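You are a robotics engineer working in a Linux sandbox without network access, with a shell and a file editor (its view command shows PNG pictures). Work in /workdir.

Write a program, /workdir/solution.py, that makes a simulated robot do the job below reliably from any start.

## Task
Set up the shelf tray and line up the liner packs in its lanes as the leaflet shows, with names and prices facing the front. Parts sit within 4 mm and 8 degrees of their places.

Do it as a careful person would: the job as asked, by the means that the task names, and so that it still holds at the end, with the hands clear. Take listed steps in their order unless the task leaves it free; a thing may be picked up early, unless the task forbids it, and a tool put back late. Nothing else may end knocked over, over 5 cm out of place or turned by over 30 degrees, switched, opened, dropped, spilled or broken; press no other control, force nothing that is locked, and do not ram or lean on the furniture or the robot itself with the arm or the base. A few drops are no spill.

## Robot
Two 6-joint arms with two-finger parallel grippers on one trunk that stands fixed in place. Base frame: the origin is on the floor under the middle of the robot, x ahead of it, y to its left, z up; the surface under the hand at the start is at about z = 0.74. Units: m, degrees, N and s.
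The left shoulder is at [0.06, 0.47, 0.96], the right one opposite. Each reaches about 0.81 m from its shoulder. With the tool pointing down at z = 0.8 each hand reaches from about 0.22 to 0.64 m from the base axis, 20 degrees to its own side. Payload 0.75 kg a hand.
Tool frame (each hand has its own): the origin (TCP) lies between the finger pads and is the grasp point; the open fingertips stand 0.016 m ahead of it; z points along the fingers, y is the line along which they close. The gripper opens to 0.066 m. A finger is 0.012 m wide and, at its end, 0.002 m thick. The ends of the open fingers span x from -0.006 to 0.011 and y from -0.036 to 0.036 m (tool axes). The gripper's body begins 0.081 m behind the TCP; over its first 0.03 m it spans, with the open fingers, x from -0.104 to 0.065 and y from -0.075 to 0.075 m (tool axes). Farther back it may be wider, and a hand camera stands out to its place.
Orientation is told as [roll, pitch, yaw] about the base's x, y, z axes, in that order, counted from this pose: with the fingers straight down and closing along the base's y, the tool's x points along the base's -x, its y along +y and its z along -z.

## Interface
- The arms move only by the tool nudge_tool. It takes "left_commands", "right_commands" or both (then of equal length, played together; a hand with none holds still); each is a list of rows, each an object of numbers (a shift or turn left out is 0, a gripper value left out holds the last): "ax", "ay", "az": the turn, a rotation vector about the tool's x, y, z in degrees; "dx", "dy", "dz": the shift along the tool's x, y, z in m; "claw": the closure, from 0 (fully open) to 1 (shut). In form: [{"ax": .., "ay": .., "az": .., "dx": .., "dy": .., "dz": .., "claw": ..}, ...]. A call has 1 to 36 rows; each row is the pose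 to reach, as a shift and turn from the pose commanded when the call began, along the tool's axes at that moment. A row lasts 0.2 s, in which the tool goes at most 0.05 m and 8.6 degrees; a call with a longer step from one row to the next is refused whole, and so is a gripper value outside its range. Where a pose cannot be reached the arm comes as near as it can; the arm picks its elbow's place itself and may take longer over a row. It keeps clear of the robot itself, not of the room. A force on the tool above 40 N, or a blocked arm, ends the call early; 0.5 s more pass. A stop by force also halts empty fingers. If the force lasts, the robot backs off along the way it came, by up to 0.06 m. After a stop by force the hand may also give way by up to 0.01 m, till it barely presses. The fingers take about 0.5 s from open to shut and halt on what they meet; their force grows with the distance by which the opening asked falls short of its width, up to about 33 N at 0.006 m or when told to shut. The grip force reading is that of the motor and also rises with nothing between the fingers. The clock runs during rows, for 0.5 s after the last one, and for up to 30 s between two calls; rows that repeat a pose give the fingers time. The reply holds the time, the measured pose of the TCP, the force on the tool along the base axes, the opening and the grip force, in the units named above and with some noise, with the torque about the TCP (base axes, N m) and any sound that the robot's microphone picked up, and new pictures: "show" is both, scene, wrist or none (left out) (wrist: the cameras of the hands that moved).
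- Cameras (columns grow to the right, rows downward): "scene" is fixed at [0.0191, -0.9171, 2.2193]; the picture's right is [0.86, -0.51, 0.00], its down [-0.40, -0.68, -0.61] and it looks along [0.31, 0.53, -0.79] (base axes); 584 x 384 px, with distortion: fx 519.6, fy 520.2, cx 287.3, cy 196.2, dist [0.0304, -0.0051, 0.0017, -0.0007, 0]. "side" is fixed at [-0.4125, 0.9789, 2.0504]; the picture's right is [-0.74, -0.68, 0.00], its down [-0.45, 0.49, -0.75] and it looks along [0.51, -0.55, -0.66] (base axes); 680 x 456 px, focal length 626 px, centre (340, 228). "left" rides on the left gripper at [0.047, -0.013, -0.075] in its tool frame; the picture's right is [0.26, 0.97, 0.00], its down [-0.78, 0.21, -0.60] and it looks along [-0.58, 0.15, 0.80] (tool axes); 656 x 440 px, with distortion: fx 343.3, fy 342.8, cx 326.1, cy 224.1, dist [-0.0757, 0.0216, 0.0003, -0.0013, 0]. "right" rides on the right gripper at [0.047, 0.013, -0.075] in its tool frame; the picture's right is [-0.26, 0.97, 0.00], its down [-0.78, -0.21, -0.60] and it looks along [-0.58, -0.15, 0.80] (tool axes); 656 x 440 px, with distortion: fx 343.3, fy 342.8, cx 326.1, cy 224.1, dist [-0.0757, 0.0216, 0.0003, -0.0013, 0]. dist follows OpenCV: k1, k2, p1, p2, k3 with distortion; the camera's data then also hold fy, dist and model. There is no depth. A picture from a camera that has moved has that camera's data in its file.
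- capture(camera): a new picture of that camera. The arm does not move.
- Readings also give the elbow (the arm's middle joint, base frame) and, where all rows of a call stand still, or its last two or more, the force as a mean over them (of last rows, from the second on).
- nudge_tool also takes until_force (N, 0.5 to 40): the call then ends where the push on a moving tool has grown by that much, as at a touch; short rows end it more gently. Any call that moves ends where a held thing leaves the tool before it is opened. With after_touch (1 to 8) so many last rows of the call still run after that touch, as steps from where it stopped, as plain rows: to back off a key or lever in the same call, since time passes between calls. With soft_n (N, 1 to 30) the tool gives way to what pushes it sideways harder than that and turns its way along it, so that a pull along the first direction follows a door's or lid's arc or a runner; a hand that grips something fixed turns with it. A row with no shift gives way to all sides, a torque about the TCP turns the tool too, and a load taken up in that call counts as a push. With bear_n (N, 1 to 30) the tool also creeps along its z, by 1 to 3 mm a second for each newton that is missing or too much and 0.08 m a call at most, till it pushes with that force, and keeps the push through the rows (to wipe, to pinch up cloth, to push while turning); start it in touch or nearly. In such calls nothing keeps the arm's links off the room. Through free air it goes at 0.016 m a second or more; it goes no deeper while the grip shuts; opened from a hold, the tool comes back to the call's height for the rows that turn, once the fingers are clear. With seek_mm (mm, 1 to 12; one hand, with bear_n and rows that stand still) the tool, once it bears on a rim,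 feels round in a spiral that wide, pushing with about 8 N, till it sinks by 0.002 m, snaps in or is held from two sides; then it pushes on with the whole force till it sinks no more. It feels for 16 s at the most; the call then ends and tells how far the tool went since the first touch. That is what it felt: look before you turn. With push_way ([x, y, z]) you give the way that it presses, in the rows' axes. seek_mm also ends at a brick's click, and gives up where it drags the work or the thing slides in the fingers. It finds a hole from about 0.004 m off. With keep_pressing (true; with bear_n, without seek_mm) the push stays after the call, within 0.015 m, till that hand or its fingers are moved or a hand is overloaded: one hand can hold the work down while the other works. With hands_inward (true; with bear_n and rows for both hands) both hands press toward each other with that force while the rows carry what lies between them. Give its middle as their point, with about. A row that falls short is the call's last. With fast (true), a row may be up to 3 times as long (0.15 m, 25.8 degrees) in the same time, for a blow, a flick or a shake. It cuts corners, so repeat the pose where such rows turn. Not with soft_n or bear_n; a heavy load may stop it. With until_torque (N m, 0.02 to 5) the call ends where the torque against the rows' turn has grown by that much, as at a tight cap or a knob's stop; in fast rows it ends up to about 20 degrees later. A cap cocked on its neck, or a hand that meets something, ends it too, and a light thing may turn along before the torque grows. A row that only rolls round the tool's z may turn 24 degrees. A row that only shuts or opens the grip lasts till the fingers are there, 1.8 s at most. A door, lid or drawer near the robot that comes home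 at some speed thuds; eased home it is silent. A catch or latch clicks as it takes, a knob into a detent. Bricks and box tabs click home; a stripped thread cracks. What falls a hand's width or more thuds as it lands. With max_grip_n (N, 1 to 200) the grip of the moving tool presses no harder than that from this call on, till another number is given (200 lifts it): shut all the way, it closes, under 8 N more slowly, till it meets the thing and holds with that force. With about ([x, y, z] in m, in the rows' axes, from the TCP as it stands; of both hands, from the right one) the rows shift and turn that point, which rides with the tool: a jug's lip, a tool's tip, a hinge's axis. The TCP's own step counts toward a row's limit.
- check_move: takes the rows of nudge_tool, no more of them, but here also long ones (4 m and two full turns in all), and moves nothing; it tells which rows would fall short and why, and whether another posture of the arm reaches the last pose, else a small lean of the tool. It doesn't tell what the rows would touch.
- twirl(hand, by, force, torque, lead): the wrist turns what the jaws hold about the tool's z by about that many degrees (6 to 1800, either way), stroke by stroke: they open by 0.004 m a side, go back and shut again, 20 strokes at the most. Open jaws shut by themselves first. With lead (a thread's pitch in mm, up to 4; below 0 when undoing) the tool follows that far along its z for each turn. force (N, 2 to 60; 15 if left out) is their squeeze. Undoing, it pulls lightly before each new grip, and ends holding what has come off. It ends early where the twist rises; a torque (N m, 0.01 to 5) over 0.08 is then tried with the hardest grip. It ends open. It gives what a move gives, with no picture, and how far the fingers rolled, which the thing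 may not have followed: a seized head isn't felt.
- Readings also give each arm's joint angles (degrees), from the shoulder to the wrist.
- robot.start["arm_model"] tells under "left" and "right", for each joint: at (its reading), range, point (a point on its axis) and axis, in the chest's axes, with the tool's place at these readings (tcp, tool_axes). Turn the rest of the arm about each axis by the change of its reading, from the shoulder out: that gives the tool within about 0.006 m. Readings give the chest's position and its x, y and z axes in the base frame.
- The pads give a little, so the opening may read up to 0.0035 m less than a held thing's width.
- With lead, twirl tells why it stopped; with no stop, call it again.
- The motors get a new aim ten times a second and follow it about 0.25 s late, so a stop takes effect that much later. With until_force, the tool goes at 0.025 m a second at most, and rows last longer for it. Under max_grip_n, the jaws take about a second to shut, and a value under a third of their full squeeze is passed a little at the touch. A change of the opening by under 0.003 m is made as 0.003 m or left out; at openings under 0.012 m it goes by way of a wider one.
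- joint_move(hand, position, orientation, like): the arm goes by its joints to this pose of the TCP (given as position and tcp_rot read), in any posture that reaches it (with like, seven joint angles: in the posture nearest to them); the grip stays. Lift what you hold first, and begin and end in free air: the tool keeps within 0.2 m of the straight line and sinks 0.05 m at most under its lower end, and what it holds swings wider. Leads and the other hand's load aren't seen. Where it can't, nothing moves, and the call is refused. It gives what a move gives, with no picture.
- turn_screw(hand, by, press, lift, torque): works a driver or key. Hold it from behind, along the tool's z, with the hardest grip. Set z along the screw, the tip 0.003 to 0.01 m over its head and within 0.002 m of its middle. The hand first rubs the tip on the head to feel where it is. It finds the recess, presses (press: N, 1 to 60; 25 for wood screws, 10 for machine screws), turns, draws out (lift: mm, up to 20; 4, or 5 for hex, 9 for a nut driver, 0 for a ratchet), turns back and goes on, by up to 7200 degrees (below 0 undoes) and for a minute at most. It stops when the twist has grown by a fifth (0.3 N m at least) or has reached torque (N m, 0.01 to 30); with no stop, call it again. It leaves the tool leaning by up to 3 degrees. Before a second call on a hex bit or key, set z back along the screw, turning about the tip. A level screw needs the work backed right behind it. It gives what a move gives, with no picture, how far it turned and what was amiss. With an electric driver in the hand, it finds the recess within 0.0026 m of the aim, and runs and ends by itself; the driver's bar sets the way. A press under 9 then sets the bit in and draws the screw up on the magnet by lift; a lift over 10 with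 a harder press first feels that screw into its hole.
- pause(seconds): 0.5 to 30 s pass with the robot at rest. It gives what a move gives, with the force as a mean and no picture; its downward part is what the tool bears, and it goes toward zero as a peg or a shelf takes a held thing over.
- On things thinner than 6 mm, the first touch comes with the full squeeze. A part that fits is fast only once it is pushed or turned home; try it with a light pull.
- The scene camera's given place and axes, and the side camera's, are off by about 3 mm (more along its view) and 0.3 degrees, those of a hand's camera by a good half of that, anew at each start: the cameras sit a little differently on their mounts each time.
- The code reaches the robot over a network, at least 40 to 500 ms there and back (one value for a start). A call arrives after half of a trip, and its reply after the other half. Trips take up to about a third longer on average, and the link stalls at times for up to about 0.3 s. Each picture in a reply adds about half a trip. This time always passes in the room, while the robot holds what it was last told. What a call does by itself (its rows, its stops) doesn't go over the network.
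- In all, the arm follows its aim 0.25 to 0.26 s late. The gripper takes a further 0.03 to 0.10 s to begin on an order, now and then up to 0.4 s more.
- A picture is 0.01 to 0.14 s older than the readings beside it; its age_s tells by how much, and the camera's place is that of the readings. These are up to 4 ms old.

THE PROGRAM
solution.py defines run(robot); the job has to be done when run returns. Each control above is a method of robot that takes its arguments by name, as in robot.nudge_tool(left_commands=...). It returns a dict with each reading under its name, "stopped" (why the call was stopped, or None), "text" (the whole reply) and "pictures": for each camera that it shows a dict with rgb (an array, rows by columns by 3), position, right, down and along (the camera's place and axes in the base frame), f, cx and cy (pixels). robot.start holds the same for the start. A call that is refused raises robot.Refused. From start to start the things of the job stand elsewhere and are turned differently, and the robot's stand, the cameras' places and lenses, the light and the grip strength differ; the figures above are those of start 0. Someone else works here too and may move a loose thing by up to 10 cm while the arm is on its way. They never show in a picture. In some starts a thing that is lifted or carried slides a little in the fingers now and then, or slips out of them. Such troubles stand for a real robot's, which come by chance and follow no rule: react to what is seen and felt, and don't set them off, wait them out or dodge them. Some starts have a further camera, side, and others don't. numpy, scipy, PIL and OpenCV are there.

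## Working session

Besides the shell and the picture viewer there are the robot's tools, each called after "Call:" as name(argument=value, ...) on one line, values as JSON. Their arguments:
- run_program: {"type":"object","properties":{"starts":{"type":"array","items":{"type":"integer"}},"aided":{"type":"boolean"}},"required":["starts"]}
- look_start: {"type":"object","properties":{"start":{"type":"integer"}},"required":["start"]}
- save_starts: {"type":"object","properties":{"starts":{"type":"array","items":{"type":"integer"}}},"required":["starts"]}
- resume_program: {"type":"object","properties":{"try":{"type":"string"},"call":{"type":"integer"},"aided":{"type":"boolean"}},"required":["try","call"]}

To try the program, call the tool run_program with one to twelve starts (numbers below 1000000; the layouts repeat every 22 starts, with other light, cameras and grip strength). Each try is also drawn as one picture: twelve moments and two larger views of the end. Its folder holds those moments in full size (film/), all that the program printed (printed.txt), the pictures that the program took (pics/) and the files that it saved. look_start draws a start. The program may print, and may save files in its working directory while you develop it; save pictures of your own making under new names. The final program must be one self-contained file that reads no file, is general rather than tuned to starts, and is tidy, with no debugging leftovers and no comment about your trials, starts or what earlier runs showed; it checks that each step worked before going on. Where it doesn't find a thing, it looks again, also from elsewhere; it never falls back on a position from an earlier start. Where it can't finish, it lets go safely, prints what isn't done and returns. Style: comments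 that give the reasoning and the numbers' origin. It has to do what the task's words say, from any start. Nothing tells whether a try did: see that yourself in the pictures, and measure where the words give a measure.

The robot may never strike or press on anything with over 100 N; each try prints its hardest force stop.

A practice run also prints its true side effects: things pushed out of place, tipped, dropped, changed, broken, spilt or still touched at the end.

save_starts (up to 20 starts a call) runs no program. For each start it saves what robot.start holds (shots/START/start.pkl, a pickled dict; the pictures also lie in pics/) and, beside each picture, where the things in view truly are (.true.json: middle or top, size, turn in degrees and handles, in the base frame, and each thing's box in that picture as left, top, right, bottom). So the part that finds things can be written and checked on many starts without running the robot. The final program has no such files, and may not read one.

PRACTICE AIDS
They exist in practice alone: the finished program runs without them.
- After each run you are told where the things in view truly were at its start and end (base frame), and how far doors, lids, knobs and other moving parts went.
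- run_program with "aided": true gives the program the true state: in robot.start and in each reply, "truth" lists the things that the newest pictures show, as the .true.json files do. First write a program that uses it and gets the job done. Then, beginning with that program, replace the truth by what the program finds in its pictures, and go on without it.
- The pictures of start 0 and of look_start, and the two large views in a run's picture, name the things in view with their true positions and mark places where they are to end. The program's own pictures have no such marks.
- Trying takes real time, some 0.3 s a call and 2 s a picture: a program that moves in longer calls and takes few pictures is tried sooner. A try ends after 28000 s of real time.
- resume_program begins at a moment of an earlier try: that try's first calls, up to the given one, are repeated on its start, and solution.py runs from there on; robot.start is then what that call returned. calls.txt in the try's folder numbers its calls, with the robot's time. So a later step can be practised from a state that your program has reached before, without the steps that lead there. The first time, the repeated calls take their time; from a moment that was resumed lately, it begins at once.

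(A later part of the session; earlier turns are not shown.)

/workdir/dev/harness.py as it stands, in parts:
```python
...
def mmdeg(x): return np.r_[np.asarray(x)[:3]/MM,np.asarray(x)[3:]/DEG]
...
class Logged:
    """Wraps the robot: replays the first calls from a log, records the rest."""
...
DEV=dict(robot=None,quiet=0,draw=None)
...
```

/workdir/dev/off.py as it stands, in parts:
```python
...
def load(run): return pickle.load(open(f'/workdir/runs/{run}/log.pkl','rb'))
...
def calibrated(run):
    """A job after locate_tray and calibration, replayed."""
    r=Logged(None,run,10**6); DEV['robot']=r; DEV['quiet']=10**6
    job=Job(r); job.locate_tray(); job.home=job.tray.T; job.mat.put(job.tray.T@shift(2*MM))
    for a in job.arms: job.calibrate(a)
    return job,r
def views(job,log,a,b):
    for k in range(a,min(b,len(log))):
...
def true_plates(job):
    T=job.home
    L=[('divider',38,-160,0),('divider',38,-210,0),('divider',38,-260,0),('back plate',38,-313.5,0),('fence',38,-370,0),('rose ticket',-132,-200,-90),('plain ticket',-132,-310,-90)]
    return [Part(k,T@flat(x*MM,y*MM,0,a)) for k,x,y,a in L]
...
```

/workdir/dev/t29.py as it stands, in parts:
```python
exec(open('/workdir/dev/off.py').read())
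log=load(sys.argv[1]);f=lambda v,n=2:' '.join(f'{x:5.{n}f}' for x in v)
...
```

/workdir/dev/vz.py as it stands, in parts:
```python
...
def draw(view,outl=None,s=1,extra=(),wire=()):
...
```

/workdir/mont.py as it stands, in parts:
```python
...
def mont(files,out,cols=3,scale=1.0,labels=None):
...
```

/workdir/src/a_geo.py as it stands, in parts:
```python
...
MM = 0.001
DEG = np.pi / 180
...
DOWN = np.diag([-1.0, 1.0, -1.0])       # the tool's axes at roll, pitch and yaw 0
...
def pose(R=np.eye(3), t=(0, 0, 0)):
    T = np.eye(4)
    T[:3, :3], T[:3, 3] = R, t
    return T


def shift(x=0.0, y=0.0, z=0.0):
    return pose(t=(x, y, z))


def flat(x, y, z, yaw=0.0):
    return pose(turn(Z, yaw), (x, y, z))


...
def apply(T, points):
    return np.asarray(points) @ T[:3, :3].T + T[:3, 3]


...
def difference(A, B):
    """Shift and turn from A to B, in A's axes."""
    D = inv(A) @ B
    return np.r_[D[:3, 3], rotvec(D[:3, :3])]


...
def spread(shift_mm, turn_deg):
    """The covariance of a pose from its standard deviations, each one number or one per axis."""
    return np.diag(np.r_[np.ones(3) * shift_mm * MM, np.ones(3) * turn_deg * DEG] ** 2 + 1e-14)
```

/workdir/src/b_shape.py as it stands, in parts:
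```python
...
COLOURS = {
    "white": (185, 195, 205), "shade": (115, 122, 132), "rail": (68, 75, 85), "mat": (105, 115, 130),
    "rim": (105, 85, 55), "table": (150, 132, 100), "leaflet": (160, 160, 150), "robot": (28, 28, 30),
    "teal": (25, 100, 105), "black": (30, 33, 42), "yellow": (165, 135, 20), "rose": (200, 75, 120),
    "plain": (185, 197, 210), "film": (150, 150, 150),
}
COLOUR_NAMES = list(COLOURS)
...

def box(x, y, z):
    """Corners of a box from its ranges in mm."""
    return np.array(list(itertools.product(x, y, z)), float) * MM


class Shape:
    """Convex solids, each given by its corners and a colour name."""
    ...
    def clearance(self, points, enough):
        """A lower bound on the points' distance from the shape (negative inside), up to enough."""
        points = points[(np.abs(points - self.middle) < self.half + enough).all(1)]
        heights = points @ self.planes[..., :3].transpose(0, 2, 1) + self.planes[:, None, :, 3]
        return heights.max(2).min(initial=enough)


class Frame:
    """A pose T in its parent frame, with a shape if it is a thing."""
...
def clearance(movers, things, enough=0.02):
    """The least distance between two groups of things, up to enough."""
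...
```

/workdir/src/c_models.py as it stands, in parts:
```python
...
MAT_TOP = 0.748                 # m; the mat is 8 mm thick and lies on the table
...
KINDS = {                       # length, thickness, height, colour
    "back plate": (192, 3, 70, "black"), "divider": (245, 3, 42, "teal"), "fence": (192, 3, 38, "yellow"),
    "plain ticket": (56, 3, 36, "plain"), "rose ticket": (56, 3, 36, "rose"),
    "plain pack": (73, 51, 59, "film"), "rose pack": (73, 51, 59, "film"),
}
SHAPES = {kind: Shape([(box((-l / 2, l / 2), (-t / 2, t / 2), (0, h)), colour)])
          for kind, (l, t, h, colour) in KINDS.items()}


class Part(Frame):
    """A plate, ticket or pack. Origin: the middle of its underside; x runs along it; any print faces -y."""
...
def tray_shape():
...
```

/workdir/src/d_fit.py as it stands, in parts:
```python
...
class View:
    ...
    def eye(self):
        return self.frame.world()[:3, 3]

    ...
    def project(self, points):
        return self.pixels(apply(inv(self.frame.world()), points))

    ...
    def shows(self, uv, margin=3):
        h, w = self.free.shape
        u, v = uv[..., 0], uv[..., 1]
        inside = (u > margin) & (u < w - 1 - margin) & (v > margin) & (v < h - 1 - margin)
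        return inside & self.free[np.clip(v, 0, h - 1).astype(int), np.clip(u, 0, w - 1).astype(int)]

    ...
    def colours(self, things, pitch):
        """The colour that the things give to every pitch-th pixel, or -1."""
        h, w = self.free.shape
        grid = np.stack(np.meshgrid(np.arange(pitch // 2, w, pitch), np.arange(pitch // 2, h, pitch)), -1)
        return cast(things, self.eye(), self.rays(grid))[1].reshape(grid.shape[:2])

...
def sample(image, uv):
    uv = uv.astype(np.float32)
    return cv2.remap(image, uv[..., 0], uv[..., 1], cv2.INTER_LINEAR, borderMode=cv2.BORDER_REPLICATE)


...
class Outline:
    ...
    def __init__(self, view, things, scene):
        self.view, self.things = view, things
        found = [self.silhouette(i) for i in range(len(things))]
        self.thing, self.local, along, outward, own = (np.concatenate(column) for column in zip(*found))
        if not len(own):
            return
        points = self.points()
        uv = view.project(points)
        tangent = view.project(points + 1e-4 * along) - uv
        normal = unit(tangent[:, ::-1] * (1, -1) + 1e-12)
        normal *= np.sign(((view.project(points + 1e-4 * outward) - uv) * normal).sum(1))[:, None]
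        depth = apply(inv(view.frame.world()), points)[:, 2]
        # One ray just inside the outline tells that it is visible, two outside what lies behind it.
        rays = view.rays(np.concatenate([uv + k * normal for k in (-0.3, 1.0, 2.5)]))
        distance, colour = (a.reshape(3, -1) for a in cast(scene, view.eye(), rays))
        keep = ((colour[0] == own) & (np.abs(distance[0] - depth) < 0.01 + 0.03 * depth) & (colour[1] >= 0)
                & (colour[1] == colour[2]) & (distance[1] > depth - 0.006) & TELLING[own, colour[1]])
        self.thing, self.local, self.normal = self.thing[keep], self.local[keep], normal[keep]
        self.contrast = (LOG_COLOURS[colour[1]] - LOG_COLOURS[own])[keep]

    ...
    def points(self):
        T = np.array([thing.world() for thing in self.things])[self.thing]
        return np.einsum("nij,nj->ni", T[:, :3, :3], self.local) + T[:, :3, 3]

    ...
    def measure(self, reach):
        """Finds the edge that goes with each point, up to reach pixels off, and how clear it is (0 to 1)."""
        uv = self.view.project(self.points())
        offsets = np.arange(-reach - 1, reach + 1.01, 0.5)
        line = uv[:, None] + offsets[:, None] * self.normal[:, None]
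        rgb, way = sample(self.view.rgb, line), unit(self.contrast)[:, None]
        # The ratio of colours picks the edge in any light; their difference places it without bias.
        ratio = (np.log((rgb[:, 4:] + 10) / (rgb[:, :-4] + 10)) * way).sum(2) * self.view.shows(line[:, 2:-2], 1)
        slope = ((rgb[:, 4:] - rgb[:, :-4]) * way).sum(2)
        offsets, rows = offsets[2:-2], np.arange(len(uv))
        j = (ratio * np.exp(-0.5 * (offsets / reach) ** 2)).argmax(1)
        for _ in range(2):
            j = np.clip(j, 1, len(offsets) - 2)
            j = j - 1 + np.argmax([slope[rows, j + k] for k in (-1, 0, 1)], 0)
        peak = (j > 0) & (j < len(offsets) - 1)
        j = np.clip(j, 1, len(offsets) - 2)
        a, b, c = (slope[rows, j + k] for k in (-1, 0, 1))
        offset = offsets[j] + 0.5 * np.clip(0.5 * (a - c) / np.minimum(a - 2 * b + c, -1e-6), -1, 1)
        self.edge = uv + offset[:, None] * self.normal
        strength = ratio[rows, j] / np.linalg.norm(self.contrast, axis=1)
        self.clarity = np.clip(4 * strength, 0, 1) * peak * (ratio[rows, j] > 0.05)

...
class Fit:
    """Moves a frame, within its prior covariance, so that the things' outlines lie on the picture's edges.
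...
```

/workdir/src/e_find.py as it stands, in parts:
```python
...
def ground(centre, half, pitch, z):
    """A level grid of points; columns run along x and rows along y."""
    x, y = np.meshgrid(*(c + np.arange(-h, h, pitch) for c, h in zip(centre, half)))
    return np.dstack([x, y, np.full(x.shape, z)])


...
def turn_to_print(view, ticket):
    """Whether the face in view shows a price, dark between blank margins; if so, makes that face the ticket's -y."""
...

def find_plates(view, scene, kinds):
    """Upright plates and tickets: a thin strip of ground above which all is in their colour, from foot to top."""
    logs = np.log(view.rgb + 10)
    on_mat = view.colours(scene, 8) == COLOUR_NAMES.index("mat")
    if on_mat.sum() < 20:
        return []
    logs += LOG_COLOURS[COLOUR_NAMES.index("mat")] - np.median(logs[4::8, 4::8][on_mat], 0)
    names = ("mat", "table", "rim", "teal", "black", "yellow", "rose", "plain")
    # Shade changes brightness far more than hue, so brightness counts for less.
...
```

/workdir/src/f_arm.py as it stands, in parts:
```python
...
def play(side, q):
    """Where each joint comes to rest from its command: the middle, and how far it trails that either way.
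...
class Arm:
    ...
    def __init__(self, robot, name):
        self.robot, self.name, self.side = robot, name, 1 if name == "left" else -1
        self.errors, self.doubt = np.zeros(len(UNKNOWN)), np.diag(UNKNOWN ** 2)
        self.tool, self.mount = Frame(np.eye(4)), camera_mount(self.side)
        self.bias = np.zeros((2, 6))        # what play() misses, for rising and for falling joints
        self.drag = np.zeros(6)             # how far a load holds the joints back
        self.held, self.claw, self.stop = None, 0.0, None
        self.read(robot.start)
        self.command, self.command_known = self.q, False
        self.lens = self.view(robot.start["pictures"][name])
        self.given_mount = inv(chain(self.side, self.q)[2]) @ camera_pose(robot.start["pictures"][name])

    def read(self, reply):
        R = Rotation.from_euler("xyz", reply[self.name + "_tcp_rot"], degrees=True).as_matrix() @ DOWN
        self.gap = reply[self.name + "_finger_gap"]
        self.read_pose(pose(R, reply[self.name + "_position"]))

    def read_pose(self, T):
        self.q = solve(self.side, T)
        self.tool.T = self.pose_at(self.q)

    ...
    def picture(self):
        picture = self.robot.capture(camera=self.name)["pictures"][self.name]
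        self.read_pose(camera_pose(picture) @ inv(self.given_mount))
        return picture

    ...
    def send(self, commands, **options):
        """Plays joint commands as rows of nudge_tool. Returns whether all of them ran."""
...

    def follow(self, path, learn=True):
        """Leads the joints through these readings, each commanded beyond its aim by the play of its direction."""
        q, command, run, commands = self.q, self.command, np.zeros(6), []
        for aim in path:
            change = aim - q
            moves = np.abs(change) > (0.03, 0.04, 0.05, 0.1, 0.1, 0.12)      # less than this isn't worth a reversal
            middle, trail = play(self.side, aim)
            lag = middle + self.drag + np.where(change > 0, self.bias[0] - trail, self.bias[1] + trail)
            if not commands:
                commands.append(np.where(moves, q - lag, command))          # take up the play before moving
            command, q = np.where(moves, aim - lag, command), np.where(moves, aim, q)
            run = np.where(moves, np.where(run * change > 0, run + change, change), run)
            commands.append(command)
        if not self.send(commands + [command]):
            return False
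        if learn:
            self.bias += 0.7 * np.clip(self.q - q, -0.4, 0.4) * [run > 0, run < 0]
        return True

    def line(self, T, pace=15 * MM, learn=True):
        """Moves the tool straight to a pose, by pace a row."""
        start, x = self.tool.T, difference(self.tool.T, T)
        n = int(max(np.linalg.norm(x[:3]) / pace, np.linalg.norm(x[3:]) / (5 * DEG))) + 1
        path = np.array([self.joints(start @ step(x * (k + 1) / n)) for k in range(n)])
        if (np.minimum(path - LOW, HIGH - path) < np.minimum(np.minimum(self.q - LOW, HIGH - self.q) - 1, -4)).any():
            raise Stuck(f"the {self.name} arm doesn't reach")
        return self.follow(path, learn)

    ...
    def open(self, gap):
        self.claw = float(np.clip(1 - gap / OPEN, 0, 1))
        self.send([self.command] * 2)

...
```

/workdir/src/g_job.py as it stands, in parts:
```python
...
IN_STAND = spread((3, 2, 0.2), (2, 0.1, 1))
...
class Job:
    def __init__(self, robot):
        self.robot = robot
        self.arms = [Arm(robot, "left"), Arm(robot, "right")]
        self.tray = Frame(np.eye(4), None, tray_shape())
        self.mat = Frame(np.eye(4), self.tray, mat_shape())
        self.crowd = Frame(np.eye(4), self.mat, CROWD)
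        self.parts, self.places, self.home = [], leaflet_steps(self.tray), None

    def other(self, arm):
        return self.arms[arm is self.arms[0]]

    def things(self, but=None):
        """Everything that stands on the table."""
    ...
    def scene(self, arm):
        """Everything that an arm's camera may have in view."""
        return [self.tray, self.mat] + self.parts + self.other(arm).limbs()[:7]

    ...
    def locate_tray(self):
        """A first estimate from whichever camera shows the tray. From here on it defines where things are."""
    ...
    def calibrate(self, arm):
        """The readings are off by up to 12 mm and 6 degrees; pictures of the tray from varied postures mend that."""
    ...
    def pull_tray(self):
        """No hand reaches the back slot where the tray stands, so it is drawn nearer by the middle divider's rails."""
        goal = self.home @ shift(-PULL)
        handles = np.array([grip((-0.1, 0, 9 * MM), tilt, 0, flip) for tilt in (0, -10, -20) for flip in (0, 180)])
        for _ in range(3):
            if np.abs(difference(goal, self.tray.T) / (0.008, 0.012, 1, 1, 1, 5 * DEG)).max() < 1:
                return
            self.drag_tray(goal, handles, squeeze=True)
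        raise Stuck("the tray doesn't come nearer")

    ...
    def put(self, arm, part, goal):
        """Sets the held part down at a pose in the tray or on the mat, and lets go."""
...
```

```bash
cd /workdir && cat > dev/ed.py <<'E'
def sub(f,a,b,n=1):
    f='/workdir/'+f; s=open(f).read(); assert s.count(a)==n or (n==0 and a in s),(f,a,s.count(a)); open(f,'w').write(s.replace(a,b))
def between(f,a,b,new):
    """replaces from the start of a up to (not including) b; b=None: to the end"""
    f='/workdir/'+f; s=open(f).read(); assert s.count(a)==1,(f,a,s.count(a)); i=s.index(a); j=len(s) if b is None else s.index(b,i+len(a))
    open(f,'w').write(s[:i]+new+s[j:])
E
python3 - <<'E'
exec(open('/workdir/dev/ed.py').read())
between('src/f_arm.py','    def follow(self','    def line(self','''    def follow(self, path, learn=True):
        """Leads the joints through these readings, each commanded beyond its aim by the play of its direction."""
        moves = np.abs(path - self.q).max(0) > (0.05, 0.08, 0.1, 0.15, 0.15, 0.15)      # else not worth a move
        q, commands = self.q, []
        for aim in np.where(moves, path, self.q):
            way = np.sign(aim - q)
            middle, trail = play(self.side, aim)
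            middle = middle + self.drag + self.bias[0]
            lag = middle - way * (trail + self.bias[1])
            commands += [aim - lag] if commands else [q - lag, aim - lag]       # takes up the play before moving
            q = aim
        # The last row puts each command in the middle of its play, where the joint neither creeps nor is jogged.
        if not self.send(commands + commands[-1:] * 2 + [q - middle]):
            return False
        if learn:       # slowly, since most of a single miss is chance
            self.bias += 0.07 * np.clip(self.q - q, -0.4, 0.4) * [np.abs(way), -way]
        return True

''')
sub('src/f_arm.py','# what play() misses, for rising and for falling joints','# what play() misses of the middle and of the trail')
between('src/f_arm.py','    def read(self, reply):','    def read_pose','''    def read(self, reply):
        for arm in filter(None, (self, self.other)):
            R = Rotation.from_euler("xyz", reply[arm.name + "_tcp_rot"], degrees=True).as_matrix() @ DOWN
            arm.gap = reply[arm.name + "_finger_gap"]
            arm.read_pose(pose(R, reply[arm.name + "_position"]))

''')
sub('src/f_arm.py','self.held, self.claw, self.stop = None, 0.0, None','self.other, self.held, self.claw, self.stop = None, None, 0.0, None')
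import re
s=open('/workdir/src/g_job.py').read()
s=s.replace('''    def other(self, arm):
        return self.arms[arm is self.arms[0]]

''','').replace('self.other(arm)','arm.other').replace('''        self.tray = Frame(np.eye(4), None, tray_shape())
''','''        self.arms[0].other, self.arms[1].other = self.arms[::-1]
        self.tray = Frame(np.eye(4), None, tray_shape())
''').replace('for tilt in (0, -10, -20) for flip','for tilt in (-22, -28) for flip')
open('/workdir/src/g_job.py','w').write(s)
between('src/e_find.py','def find_plates(',None,'''def likeness(view, scene):
    """For each colour of the plates, a picture that is high where pixels differ from the mat in that direction."""
    logs = np.log(view.rgb + 10)
    on_mat = view.colours(scene, 8) == COLOUR_NAMES.index("mat")
    red, green, blue = np.moveaxis(logs - np.median(logs[4::8, 4::8][on_mat | (on_mat.sum() < 20)], 0), 2, 0)
    coloured = 1.5 * np.maximum(np.hypot(red - green, blue - green) - 0.12, 0)
    # Wood is yellower than the mat by 0.3 and redder by 0.2, which mustn't count.
    return {"teal": np.maximum(green - red, 0), "yellow": np.maximum(green - blue, 0.3),
            "rose": np.maximum(red - green, 0.2), "black": np.maximum(-green - coloured, 0), "plain": green - coloured}


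def find_plates(view, scene, kinds):
    """Upright plates and tickets: a thin strip of ground above which all is in their colour, from foot to top."""
    plates, images = [], likeness(view, scene)
    grid = ground(view.eye(), (0.35, 0.35), 1.5 * MM, MAT_TOP)
    for kind in sorted(kinds, key=lambda kind: KINDS[kind][3] == "black"):      # teal in shade can pass for black
        length, _, height, colour = KINDS[kind]
        image = cv2.dilate(images[colour].astype(np.float32), np.ones((3, 3)))
        pixels = [view.project(grid + z * MM * Z) for z in (12, 0.7 * height, height)]      # stands hide 10 mm
        seen = np.all([view.shows(uv) for uv in pixels], 0)
        foot = np.min([sample(image, uv) for uv in pixels], 0)
        strips = cv2.morphologyEx(foot, cv2.MORPH_TOPHAT, np.ones((15, 15))) * seen
        for level in (0.3, 0.2, 0.12):
            count, pieces = cv2.connectedComponents((strips > level).astype(np.uint8))
            for k in np.nonzero(np.bincount(pieces.ravel(), minlength=count)[1:] > 0.6 * length / 1.5)[0] + 1:
                plate = fit_strip(view, kind, grid[pieces == k][:, :2], scene + plates)
                if plate and (not kind.endswith("ticket") or turn_to_print(view, plate)):
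                    plates.append(plate)
    return plates


def fit_strip(view, kind, points, scene):
    """The plate that stands on a strip of ground, if its outline is there in the picture."""
    length = KINDS[kind][0]
    along = np.linalg.eigh(np.cov(points.T))[1][:, 1]
    offsets = (points - points.mean(0)) @ np.array([along, along[::-1] * (-1, 1)]).T
    seen, width = np.ptp(offsets, axis=0) / MM
    middle = points.mean(0) + along * (offsets[:, 0].min() + offsets[:, 0].max()) / 2
    plate = Part(kind, flat(*middle, MAT_TOP, np.arctan2(*along[::-1]) / DEG))
    known = [thing for thing in scene if isinstance(thing, Part)]
    if not (0.65 * length < seen < length + 25 and width < 22) or clearance([plate], known) < 5 * MM:
        return None
    prior = spread((3 + abs(length - seen) / 2, 2 + width / 4, 0.2), (1, 0.1, 400 / seen))
    fit = Fit(view, [plate], scene + [plate], plate, prior, least=0.75)
    return plate if fit.good and fit.covariance[0, 0] < (2 * MM) ** 2 and clearance([plate], known) > 5 * MM else None
''')
sub('dev/off.py','''    r=Logged(None,run,10**6); DEV['robot']=r; DEV['quiet']=10**6
    job=Job(r); job.locate_tray(); job.home=job.tray.T; job.mat.put(job.tray.T@shift(2*MM))
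    for a in job.arms: job.calibrate(a)
    return job,r''','''    r=Logged(None,run,10**6); DEV['robot']=r; DEV['quiet']=10**6
    job=Job(r); c=pickle.load(open('/workdir/dev/cal009.pkl' if run=='009_start0' else f'/workdir/runs/{run}/cal.pkl','rb'))
    job.tray.T=job.home=c[2]; job.mat.put(job.tray.T@shift(2*MM))
    for a,x in zip(job.arms,c): a.errors,a.doubt,a.mount=x
    return job,r''')
E
cat > dev/t31.py <<'E'
exec(open('/workdir/dev/off.py').read())
for run in sys.argv[3:]:
  job,r=calibrated(run); log=load(run);P=true_plates(job);t=time.time();print(run)
  for k,arm,view in views(job,log,int(sys.argv[1]),int(sys.argv[2])):
    out=[]
    for p in find_plates(view,job.scene(arm),[k for k in KINDS if 'pack' not in k]):
        q=min((q for q in P if q.kind==p.kind),key=lambda q:np.linalg.norm(q.T[:3,3]-p.T[:3,3]))
        d=mmdeg(difference(q.T,p.T)); d[5]=(d[5]+90)%180-90 if 'ticket' not in p.kind else d[5]
        out.append(('FALSE ' if abs(d[:2]).max()>6 or abs(d[5])>5 else '')+f'{p.kind[:5]}({d[0]:.1f},{d[1]:.1f},{d[5]:.1f})')
    if out or arm.side<0: print(k,arm.name[0],*out)
  print(time.time()-t)
E
python3 dev/t31.py 4 110 009_start0
```

```text
009_start0
27 r
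29 r
31 r
34 r
37 r
39 r
41 r
43 r
47 r
51 r
55 r
59 r
63 r
67 r
69 r
71 r rose (0.5,0.4,0.6)
73 r rose (0.8,0.2,-0.2)
83 r fence(0.8,-0.1,-0.1)
85 r fence(0.0,-1.3,0.0)
87 r
97 r
99 r divid(0.8,0.3,-0.1) fence(0.2,-0.5,-0.1)
101 r
84.19866967201233
```

```bash
cd /workdir && cat > dev/t32.py <<'E'
exec(open('/workdir/dev/off.py').read())
job,r=calibrated('009_start0'); log=load('009_start0');P=true_plates(job);ims=[]
DEV['fits']=1;DEV['quiet']=0
for k,arm,view in views(job,log,44,68):
    if k not in(47,55,63): continue
    images=likeness(view,job.scene(arm));grid=ground((.55,-.2),(0.2,0.2),1.5*MM,MAT_TOP);row=[]
    for kind in ('divider','back plate','fence'):
        length, _, height, colour = KINDS[kind]
        image = cv2.dilate(images[colour].astype(np.float32), np.ones((3, 3)))
        pixels = [view.project(grid + z * MM * Z) for z in (12, 0.7 * height, height)]      # stands hide 10 mm
        seen = np.all([view.shows(uv) for uv in pixels], 0)
        foot = np.min([sample(image, uv) for uv in pixels], 0)
        strips = cv2.morphologyEx(foot, cv2.MORPH_TOPHAT, np.ones((15, 15))) * seen
        row.append(np.clip(strips*500,0,255).astype('uint8'))
    O=[]
    for p in P:
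        T=p.T;f=Fit(view,[p],job.scene(arm)+P,p,IN_STAND,least=0);O.append(f.outline);p.T=T
    ims+=[draw(view,O),cv2.resize(np.dstack(row),None,fx=1.65,fy=1.65)]
    print('find');find_plates(view,job.scene(arm),['divider','back plate','fence'])
mont(ims,'v/a.png',2,1)
E
python3 dev/t32.py
```

```text
[0]     fit divider ok 0.45 n=76 moved [ 0.5 -0.6 -0.   3.4 -0.   0. ] sd [1.6 0.3 0.2 0.4 0.1 0.1]
[0]     fit divider ok 0.50 n=83 moved [ 0.   1.6 -0.  -1.2 -0.   0.1] sd [3.  1.2 0.2 1.6 0.1 0.1]
[0]     fit divider ok 0.85 n=142 moved [ 0.5 -0.5 -0.  -3.6 -0.  -0. ] sd [0.7 0.2 0.2 0.3 0.1 0.1]
[0]     fit back plate ok 0.75 n=61 moved [-0.2 -2.7 -0.  -3.   0.   0. ] sd [0.3 0.2 0.2 0.3 0.1 0.1]
[0]     fit fence ok 0.69 n=31 moved [-0.4 -0.  -0.  -0.2 -0.  -0.4] sd [0.4 1.  0.2 1.3 0.1 0.5]
[0]     fit rose ticket ok 0.77 n=36 moved [ 0.4 -0.9  0.   0.1  0.   0. ] sd [0.2 0.6 0.2 1.  0.1 0.5]
[0]     fit plain ticket ok 0.69 n=33 moved [ 0.6 -0.   0.   1.1  0.  -0. ] sd [1.1 0.4 0.2 0.6 0.1 0.6]
find
[0]     fit divider BAD 0.53 n=91 moved [-20.8  -2.2  -0.    0.3   0.   -0.1] sd [1.3 0.5 0.2 0.7 0.1 0.1]
[0]     fit divider ok 0.79 n=71 moved [-0.  -2.7 -0.   0.2 -0.   0.1] sd [5.5 0.7 0.2 1.  0.1 0.1]
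[0]     fit divider BAD 0.35 n=60 moved [ 0.1  2.2 -0.  -0.3 -0.  -0. ] sd [4.7 0.6 0.2 0.8 0.1 0.1]
[0]     fit divider BAD 0.73 n=124 moved [ 1.7 -0.3 -0.   2.4 -0.  -0.1] sd [1.6 0.3 0.2 0.4 0.1 0.1]
[0]     fit divider ok 0.78 n=70 moved [-0.  -2.8 -0.   0.2 -0.   0.1] sd [4.7 0.7 0.2 1.  0.1 0.1]
[0]     fit divider BAD 0.37 n=63 moved [ 0.2  2.4 -0.  -0.3 -0.   0. ] sd [4.6 0.6 0.2 0.8 0.1 0.1]
[0]     fit back plate BAD 0.49 n=75 moved [ 0.7  3.9  0.  -0.1  0.   0.6] sd [1.  0.5 0.2 0.4 0.1 0.1]
[0]     fit divider ok 0.67 n=57 moved [-0.6  0.4 -0.   2.2  0.  -0.4] sd [0.4 0.3 0.2 0.6 0.1 0.1]
[0]     fit divider ok 0.80 n=94 moved [ 0.7  0.7 -0.   4.4  0.   0.1] sd [0.6 0.2 0.2 0.3 0.1 0.1]
[0]     fit divider ok 0.67 n=112 moved [-0.   0.  -0.   3.9 -0.   0.1] sd [0.8 0.2 0.2 0.4 0.1 0.1]
[0]     fit back plate ok 0.48 n=72 moved [ 0.2 -1.9 -0.  -2.4 -0.   0. ] sd [0.5 0.2 0.2 0.2 0.1 0.1]
[0]     fit fence ok 0.75 n=101 moved [ 0.  -0.7 -0.   0.1 -0.   0. ] sd [0.6 0.2 0.2 0.4 0.1 0.1]
[0]     fit rose ticket ok 0.84 n=26 moved [ 0.3 -0.7  0.   0.2 -0.  -0.4] sd [0.5 0.6 0.2 1.1 0.1 0.7]
[0]     fit plain ticket ok 0.83 n=39 moved [0.6 0.1 0.  1.7 0.  0.1] sd [0.4 0.3 0.2 0.6 0.1 0.5]
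find
[0]     fit divider BAD 0.42 n=70 moved [-0.7  2.  -0.  -0.3 -0.  -0.1] sd [0.9 0.6 0.2 0.8 0.1 0.1]
[0]     fit divider BAD 0.41 n=69 moved [-0.   1.7 -0.  -0.3 -0.   0.1] sd [0.9 0.6 0.2 0.8 0.1 0.1]
[0]     fit divider BAD 0.46 n=76 moved [ 3.7  1.8 -0.  -0.3 -0.  -0. ] sd [1.  0.6 0.2 0.8 0.1 0.1]
[0]     fit fence BAD 0.74 n=99 moved [-0.1 -0.4  0.  -0.1 -0.  -0. ] sd [0.6 0.2 0.2 0.4 0.1 0.1]
[0]     fit fence BAD 0.74 n=99 moved [ 0.5 -0.1  0.  -0.1  0.  -0.1] sd [0.6 0.2 0.2 0.4 0.1 0.1]
[0]     fit divider ok 0.87 n=66 moved [-0.3  0.4 -0.   4.2 -0.   0. ] sd [0.6 0.2 0.2 0.4 0.1 0.1]
[0]     fit divider ok 0.74 n=102 moved [-0.1 -0.1 -0.   3.9 -0.   0. ] sd [0.9 0.2 0.2 0.4 0.1 0.1]
[0]     fit divider ok 0.42 n=69 moved [ 0.5 -1.4 -0.   2.6  0.   0.1] sd [1.1 0.3 0.2 0.4 0.1 0.1]
[0]     fit back plate ok 0.44 n=64 moved [-0.2  1.  -0.  -1.1  0.   1. ] sd [0.7 0.6 0.2 0.5 0.1 0.1]
[0]     fit fence ok 0.89 n=114 moved [-1.  -1.   0.  -1.7  0.   0.6] sd [0.5 0.3 0.2 0.4 0.1 0.1]
[0]     fit rose ticket BAD 0.00 n=0 moved [0. 0. 0. 0. 0. 0.] sd [3.  2.  0.2 2.  0.1 1. ]
[0]     fit plain ticket BAD 0.73 n=16 moved [ 0.7 -2.2  0.   0.  -0.  -0.1] sd [1.2 0.3 0.2 2.  0.1 0.8]
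find
[0]     fit divider BAD 0.35 n=58 moved [-23.    2.9  -0.   -0.1   0.    0.7] sd [1.6 0.5 0.2 0.7 0.1 0.1]
[0]     fit divider BAD 0.43 n=52 moved [-1.5  1.5 -0.  -0.2  0.   0.5] sd [2.  0.6 0.2 0.8 0.1 0.2]
[0]     fit divider BAD 0.36 n=60 moved [-0.8  2.8 -0.  -0.1  0.   0.1] sd [2.1 0.5 0.2 0.6 0.1 0.1]
[0]     fit divider BAD 0.42 n=52 moved [-1.4  1.3 -0.  -0.1  0.   0.3] sd [1.9 0.6 0.2 0.8 0.1 0.2]
[0]     fit divider BAD 0.38 n=62 moved [-0.6  2.4 -0.  -0.2  0.   0.1] sd [1.  0.4 0.2 0.6 0.1 0.1]
[0]     fit divider BAD 0.43 n=53 moved [-0.4  1.7 -0.  -0.1  0.   0.1] sd [1.7 0.6 0.2 0.8 0.1 0.2]
[0]     fit fence BAD 0.72 n=92 moved [ 7.1 -0.2 -0.   0.7 -0.   0.5] sd [0.5 0.3 0.2 0.5 0.1 0.2]
[0]     fit fence BAD 0.70 n=90 moved [ 1.7  0.6 -0.   0.8  0.   0.7] sd [0.5 0.3 0.2 0.5 0.1 0.2]
```

View /workdir/v/a.png

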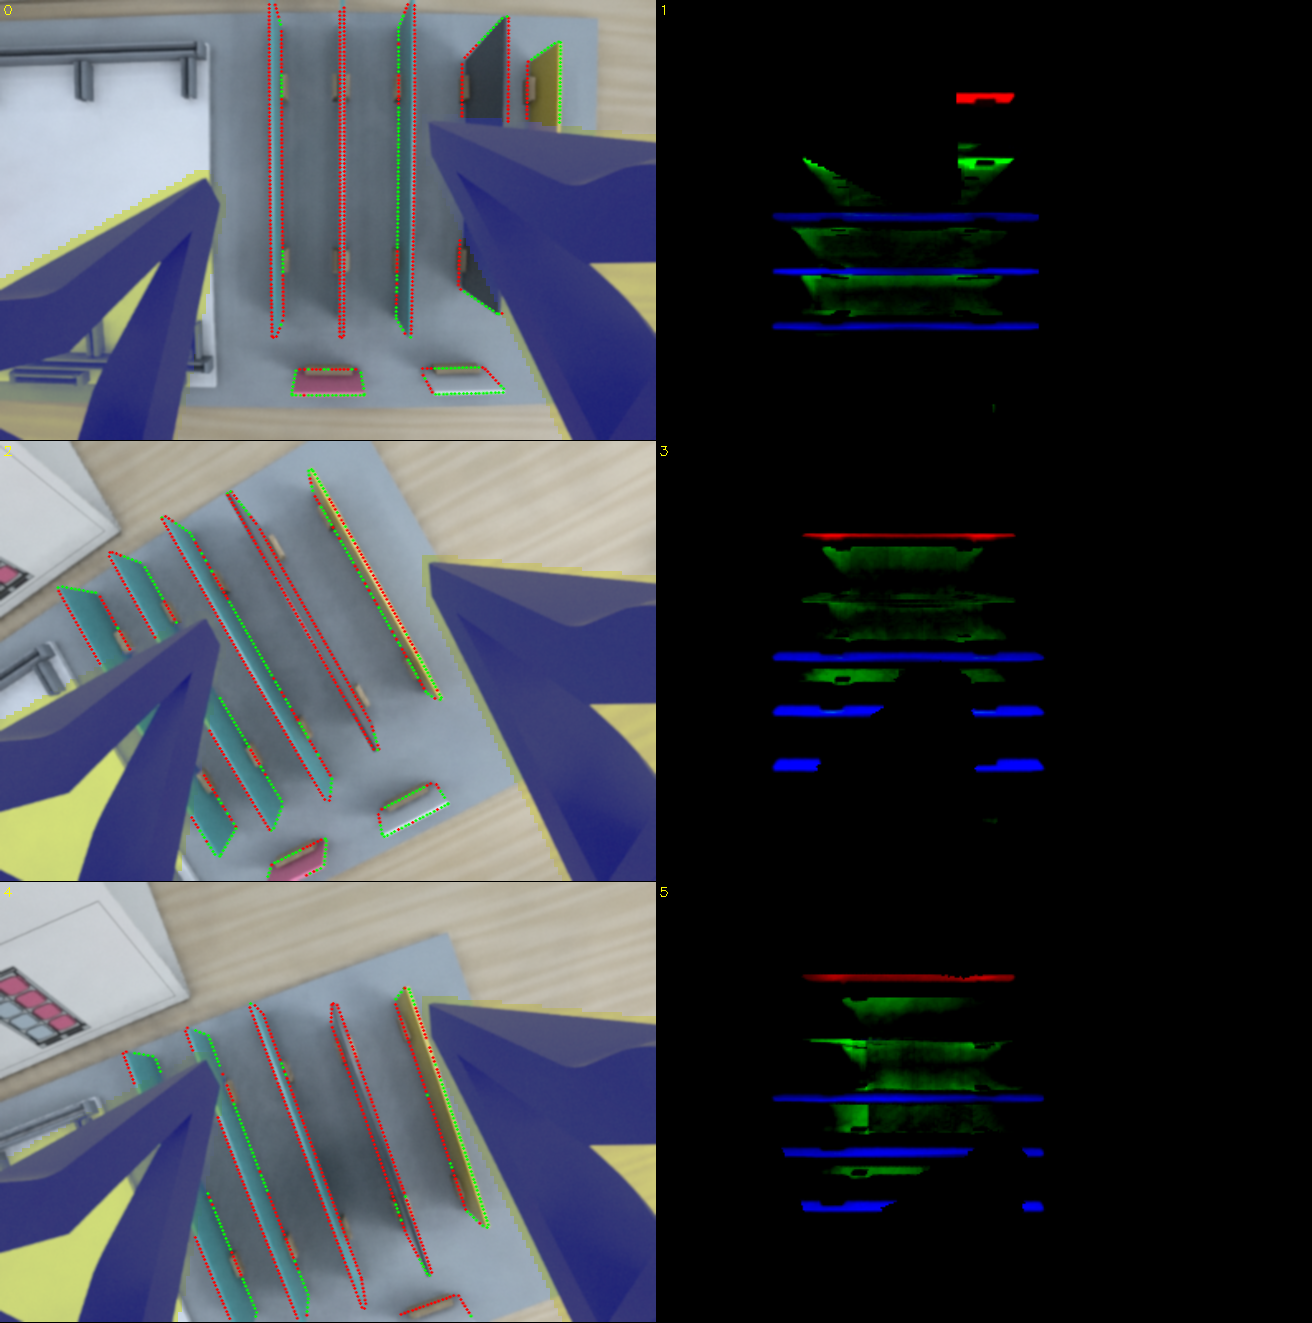

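```bash
cd /workdir && cat > dev/t33.py <<'E'
exec(open('/workdir/dev/off.py').read())
job,r=calibrated('009_start0'); log=load('009_start0');P=true_plates(job);ims=[]
for k,arm,view in views(job,log,27,102):
    if k not in(47,55,63,99,29,39): continue
    for p in (P[2],P[3],P[4]):
        c=apply(p.T,(0.012*(1 if k!=47 else 5),0,p.height)); uv=view.project(c)
        if not view.shows(uv,30): continue
        im=draw(view,s=5); 
        for y in (-1.5,1.5):
          for z in (0,p.height):
            for x in np.arange(-.1,.1,.006):
                cv2.circle(im,tuple(np.round((view.project(apply(p.T,(x,y*MM,z)))*5+2)*16).astype(int)),16,(0,0,255),-1,cv2.LINE_AA,4)
        u,v=(uv*5).astype(int); ims.append(im[v-120:v+120,u-150:u+150])
mont(ims,'v/a.png',4,1)
E
python3 dev/t33.py
```

```text
(no output)
```

View /workdir/v/a.png

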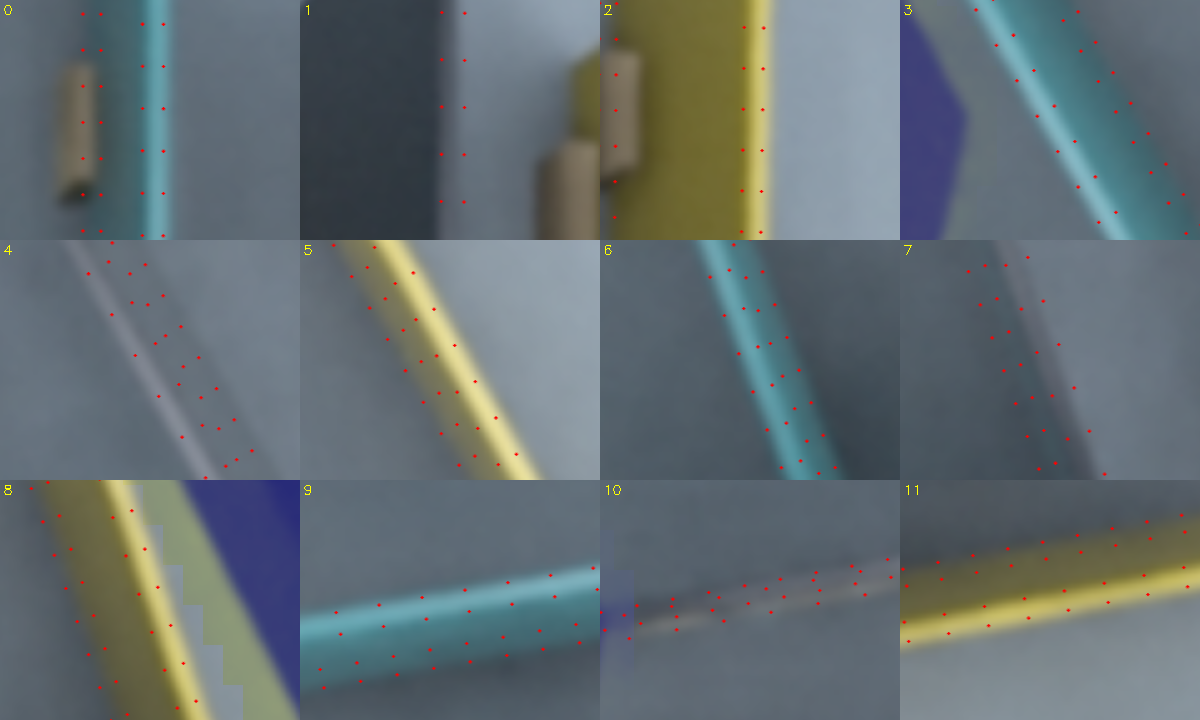

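```bash
cd /workdir && python3 - <<'E'
exec(open('/workdir/dev/ed.py').read())
between('src/b_shape.py','    "teal": (25','def box(','''    "teal": (32, 70, 78), "yellow": (90, 78, 30), "rose": (120, 58, 82), "black": (33, 37, 45), "gloss": (85, 88, 100),
    "plain": (185, 197, 210), "film": (150, 150, 150),
}
COLOUR_NAMES = list(COLOURS)
LOG_COLOURS = np.log(np.array(list(COLOURS.values()), float) + 10)


def contrast(own, behind):
    """The change of log colour across an outline; zero where it doesn't show reliably."""
    change = LOG_COLOURS[COLOUR_NAMES.index(behind)] - LOG_COLOURS[COLOUR_NAMES.index(own)]
    if own in ("rim", "shade") or "film" in (own, behind):      # side faces and packs: their look varies
        return 0 * change
    if own in ("rail", "gloss", "mat"):                         # lit bevels and edges are as grey as the mat
        return change * (behind in {"rail": ["white"], "gloss": ["black"], "mat": ["rim", "table"]}[own])
    if {own, behind} & {"teal", "yellow", "rose"}:              # glossy: light or dark by the angle, but of one hue
        change = change - change.mean()
    return change * (np.linalg.norm(change) > 0.3)


CONTRAST = np.array([[contrast(own, behind) for behind in COLOURS] for own in COLOURS])


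''')
sub('src/d_fit.py','TELLING[own, colour[1]])','CONTRAST[own, colour[1]].any(1))')
sub('src/d_fit.py','(LOG_COLOURS[colour[1]] - LOG_COLOURS[own])[keep]','CONTRAST[own, colour[1]][keep]')
sub('src/d_fit.py','slope = ((rgb[:, 4:] - rgb[:, :-4]) * way).sum(2)','slope = ((rgb[:, 4:] - rgb[:, :-4]) / (rgb[:, -1:] + 10) * way).sum(2)')
sub('src/d_fit.py','np.minimum(a - 2 * b + c, -1e-6)','np.minimum(a - 2 * b + c, -1e-8)')
sub('src/c_models.py','''SHAPES = {kind: Shape([(box((-l / 2, l / 2), (-t / 2, t / 2), (0, h)), colour)])
          for kind, (l, t, h, colour) in KINDS.items()}
''','''

def part_shape(length, thickness, height, colour):
    x, y = np.array([-0.5, 0.5]) * length, np.array([-0.5, 0.5]) * thickness
    top = [(box(x * 1.001, y * 1.01, (height, height + 0.1)), "gloss")] if colour == "black" else []
    return Shape([(box(x, y, (0, height)), colour)] + top)


SHAPES = {kind: part_shape(*sizes) for kind, sizes in KINDS.items()}
''')
sub('src/e_find.py','(0.35, 0.35), 1.5 * MM, MAT_TOP)','(0.3, 0.3), 2 * MM, MAT_TOP)')
sub('src/e_find.py','np.ones((15, 15))','np.ones((11, 11))')
sub('src/e_find.py','> 0.6 * length / 1.5)','> 0.4 * length)')
sub('src/e_find.py','for level in (0.3, 0.2, 0.12):','for level in (0.3, 0.15):')
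E
python3 dev/t32.py | grep -v BAD
```

```text
[0]     fit divider ok 1.00 n=168 moved [ 0.1  0.2  0.   0.5 -0.   0. ] sd [0.6 0.1 0.2 0.2 0.1 0.1]
[0]     fit divider ok 0.99 n=167 moved [ 0.2 -1.2 -0.  -0.6  0.  -0. ] sd [0.8 0.1 0.2 0.2 0.1 0.1]
[0]     fit divider ok 0.92 n=156 moved [ 0.1 -1.   0.  -0.3 -0.   0. ] sd [0.6 0.1 0.2 0.2 0.1 0.1]
[0]     fit back plate ok 0.70 n=55 moved [ 0.1 -2.4  0.1 -2.3 -0.  -0.2] sd [0.4 0.3 0.2 0.3 0.1 0.2]
[0]     fit fence ok 0.87 n=39 moved [-0.2 -2.   0.  -1.5  0.  -0. ] sd [0.4 0.6 0.2 0.6 0.1 0.4]
[0]     fit rose ticket ok 0.77 n=36 moved [ 0.4 -1.1  0.  -0.3  0.   0. ] sd [0.3 0.5 0.2 0.9 0.1 0.5]
[0]     fit plain ticket ok 0.69 n=33 moved [ 0.2 -0.1  0.   1.1  0.  -0. ] sd [1.1 0.4 0.2 0.6 0.1 0.6]
find
[0]     fit divider ok 0.92 n=155 moved [-2.3  0.7  0.   0.3  0.   0. ] sd [0.5 0.1 0.2 0.2 0.1 0.1]
[0]     fit divider ok 1.00 n=168 moved [-2.3  0.8 -0.   0.5 -0.  -0. ] sd [0.8 0.1 0.2 0.2 0.1 0.1]
[0]     fit divider ok 1.00 n=168 moved [-2.2 -0.5  0.  -0.5  0.   0.1] sd [0.6 0.1 0.2 0.2 0.1 0.1]
[0]     fit divider ok 0.87 n=74 moved [ 0.2  1.4  0.   1.5 -0.   0.1] sd [0.3 0.2 0.2 0.4 0.1 0.1]
[0]     fit divider ok 0.89 n=103 moved [ 0.   1.   0.   1.1 -0.   0. ] sd [0.3 0.2 0.2 0.3 0.1 0.1]
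[0]     fit divider ok 0.93 n=156 moved [ 0.2  0.4  0.   0.5 -0.   0. ] sd [0.4 0.1 0.2 0.2 0.1 0.1]
[0]     fit back plate ok 0.43 n=62 moved [ 0.7 -1.8  0.  -4.8 -0.   0. ] sd [1.7 0.2 0.2 0.2 0.1 0.1]
[0]     fit fence ok 0.96 n=129 moved [ 0.1 -1.   0.  -0.2 -0.   0. ] sd [0.6 0.1 0.2 0.2 0.1 0.1]
[0]     fit rose ticket ok 0.65 n=20 moved [ 0.2 -0.9  0.  -0.1 -0.  -0.4] sd [0.4 0.6 0.2 1.1 0.1 0.7]
[0]     fit plain ticket ok 0.83 n=39 moved [0.6 0.1 0.  1.7 0.  0. ] sd [0.4 0.3 0.2 0.6 0.1 0.5]
find
[0]     fit divider ok 0.93 n=156 moved [-1.7 -1.4  0.  -0.5 -0.   0. ] sd [0.5 0.1 0.2 0.2 0.1 0.1]
[0]     fit fence ok 0.96 n=129 moved [-0.1 -0.4  0.   0.2  0.  -0.2] sd [0.6 0.1 0.2 0.2 0.1 0.1]
[0]     fit divider ok 0.91 n=69 moved [-0.   0.8  0.   1.3  0.  -0. ] sd [0.4 0.2 0.2 0.3 0.1 0.1]
[0]     fit divider ok 0.91 n=125 moved [0.1 0.3 0.  0.6 0.  0. ] sd [0.4 0.1 0.2 0.2 0.1 0.1]
[0]     fit divider ok 1.00 n=165 moved [ 0.1 -0.1  0.   0.1 -0.   0. ] sd [0.5 0.1 0.2 0.2 0.1 0.1]
[0]     fit back plate ok 0.42 n=58 moved [-0.9  0.4 -0.   0.8 -0.   1. ] sd [1.4 0.6 0.2 0.5 0.1 0.1]
[0]     fit fence ok 0.90 n=108 moved [ 0.  -1.4  0.  -0.7  0.  -0. ] sd [0.4 0.1 0.2 0.3 0.1 0.1]
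find
[0]     fit divider ok 1.00 n=165 moved [-39.6  -0.   -0.   -0.1   0.    0.3] sd [0.5 0.1 0.2 0.2 0.1 0.1]
[0]     fit divider ok 0.85 n=99 moved [-0.1 -1.4 -0.  -0.6  0.   0.9] sd [40.5  0.1  0.2  0.2  0.1  0.1]
[0]     fit divider ok 0.85 n=100 moved [-0.1 -1.4 -0.  -0.6  0.   0.2] sd [39.5  0.2  0.2  0.2  0.1  0.1]
[0]     fit fence ok 0.90 n=108 moved [ 2.4  1.4 -0.   0.7  0.  -0.1] sd [0.4 0.1 0.2 0.3 0.1 0.1]
```

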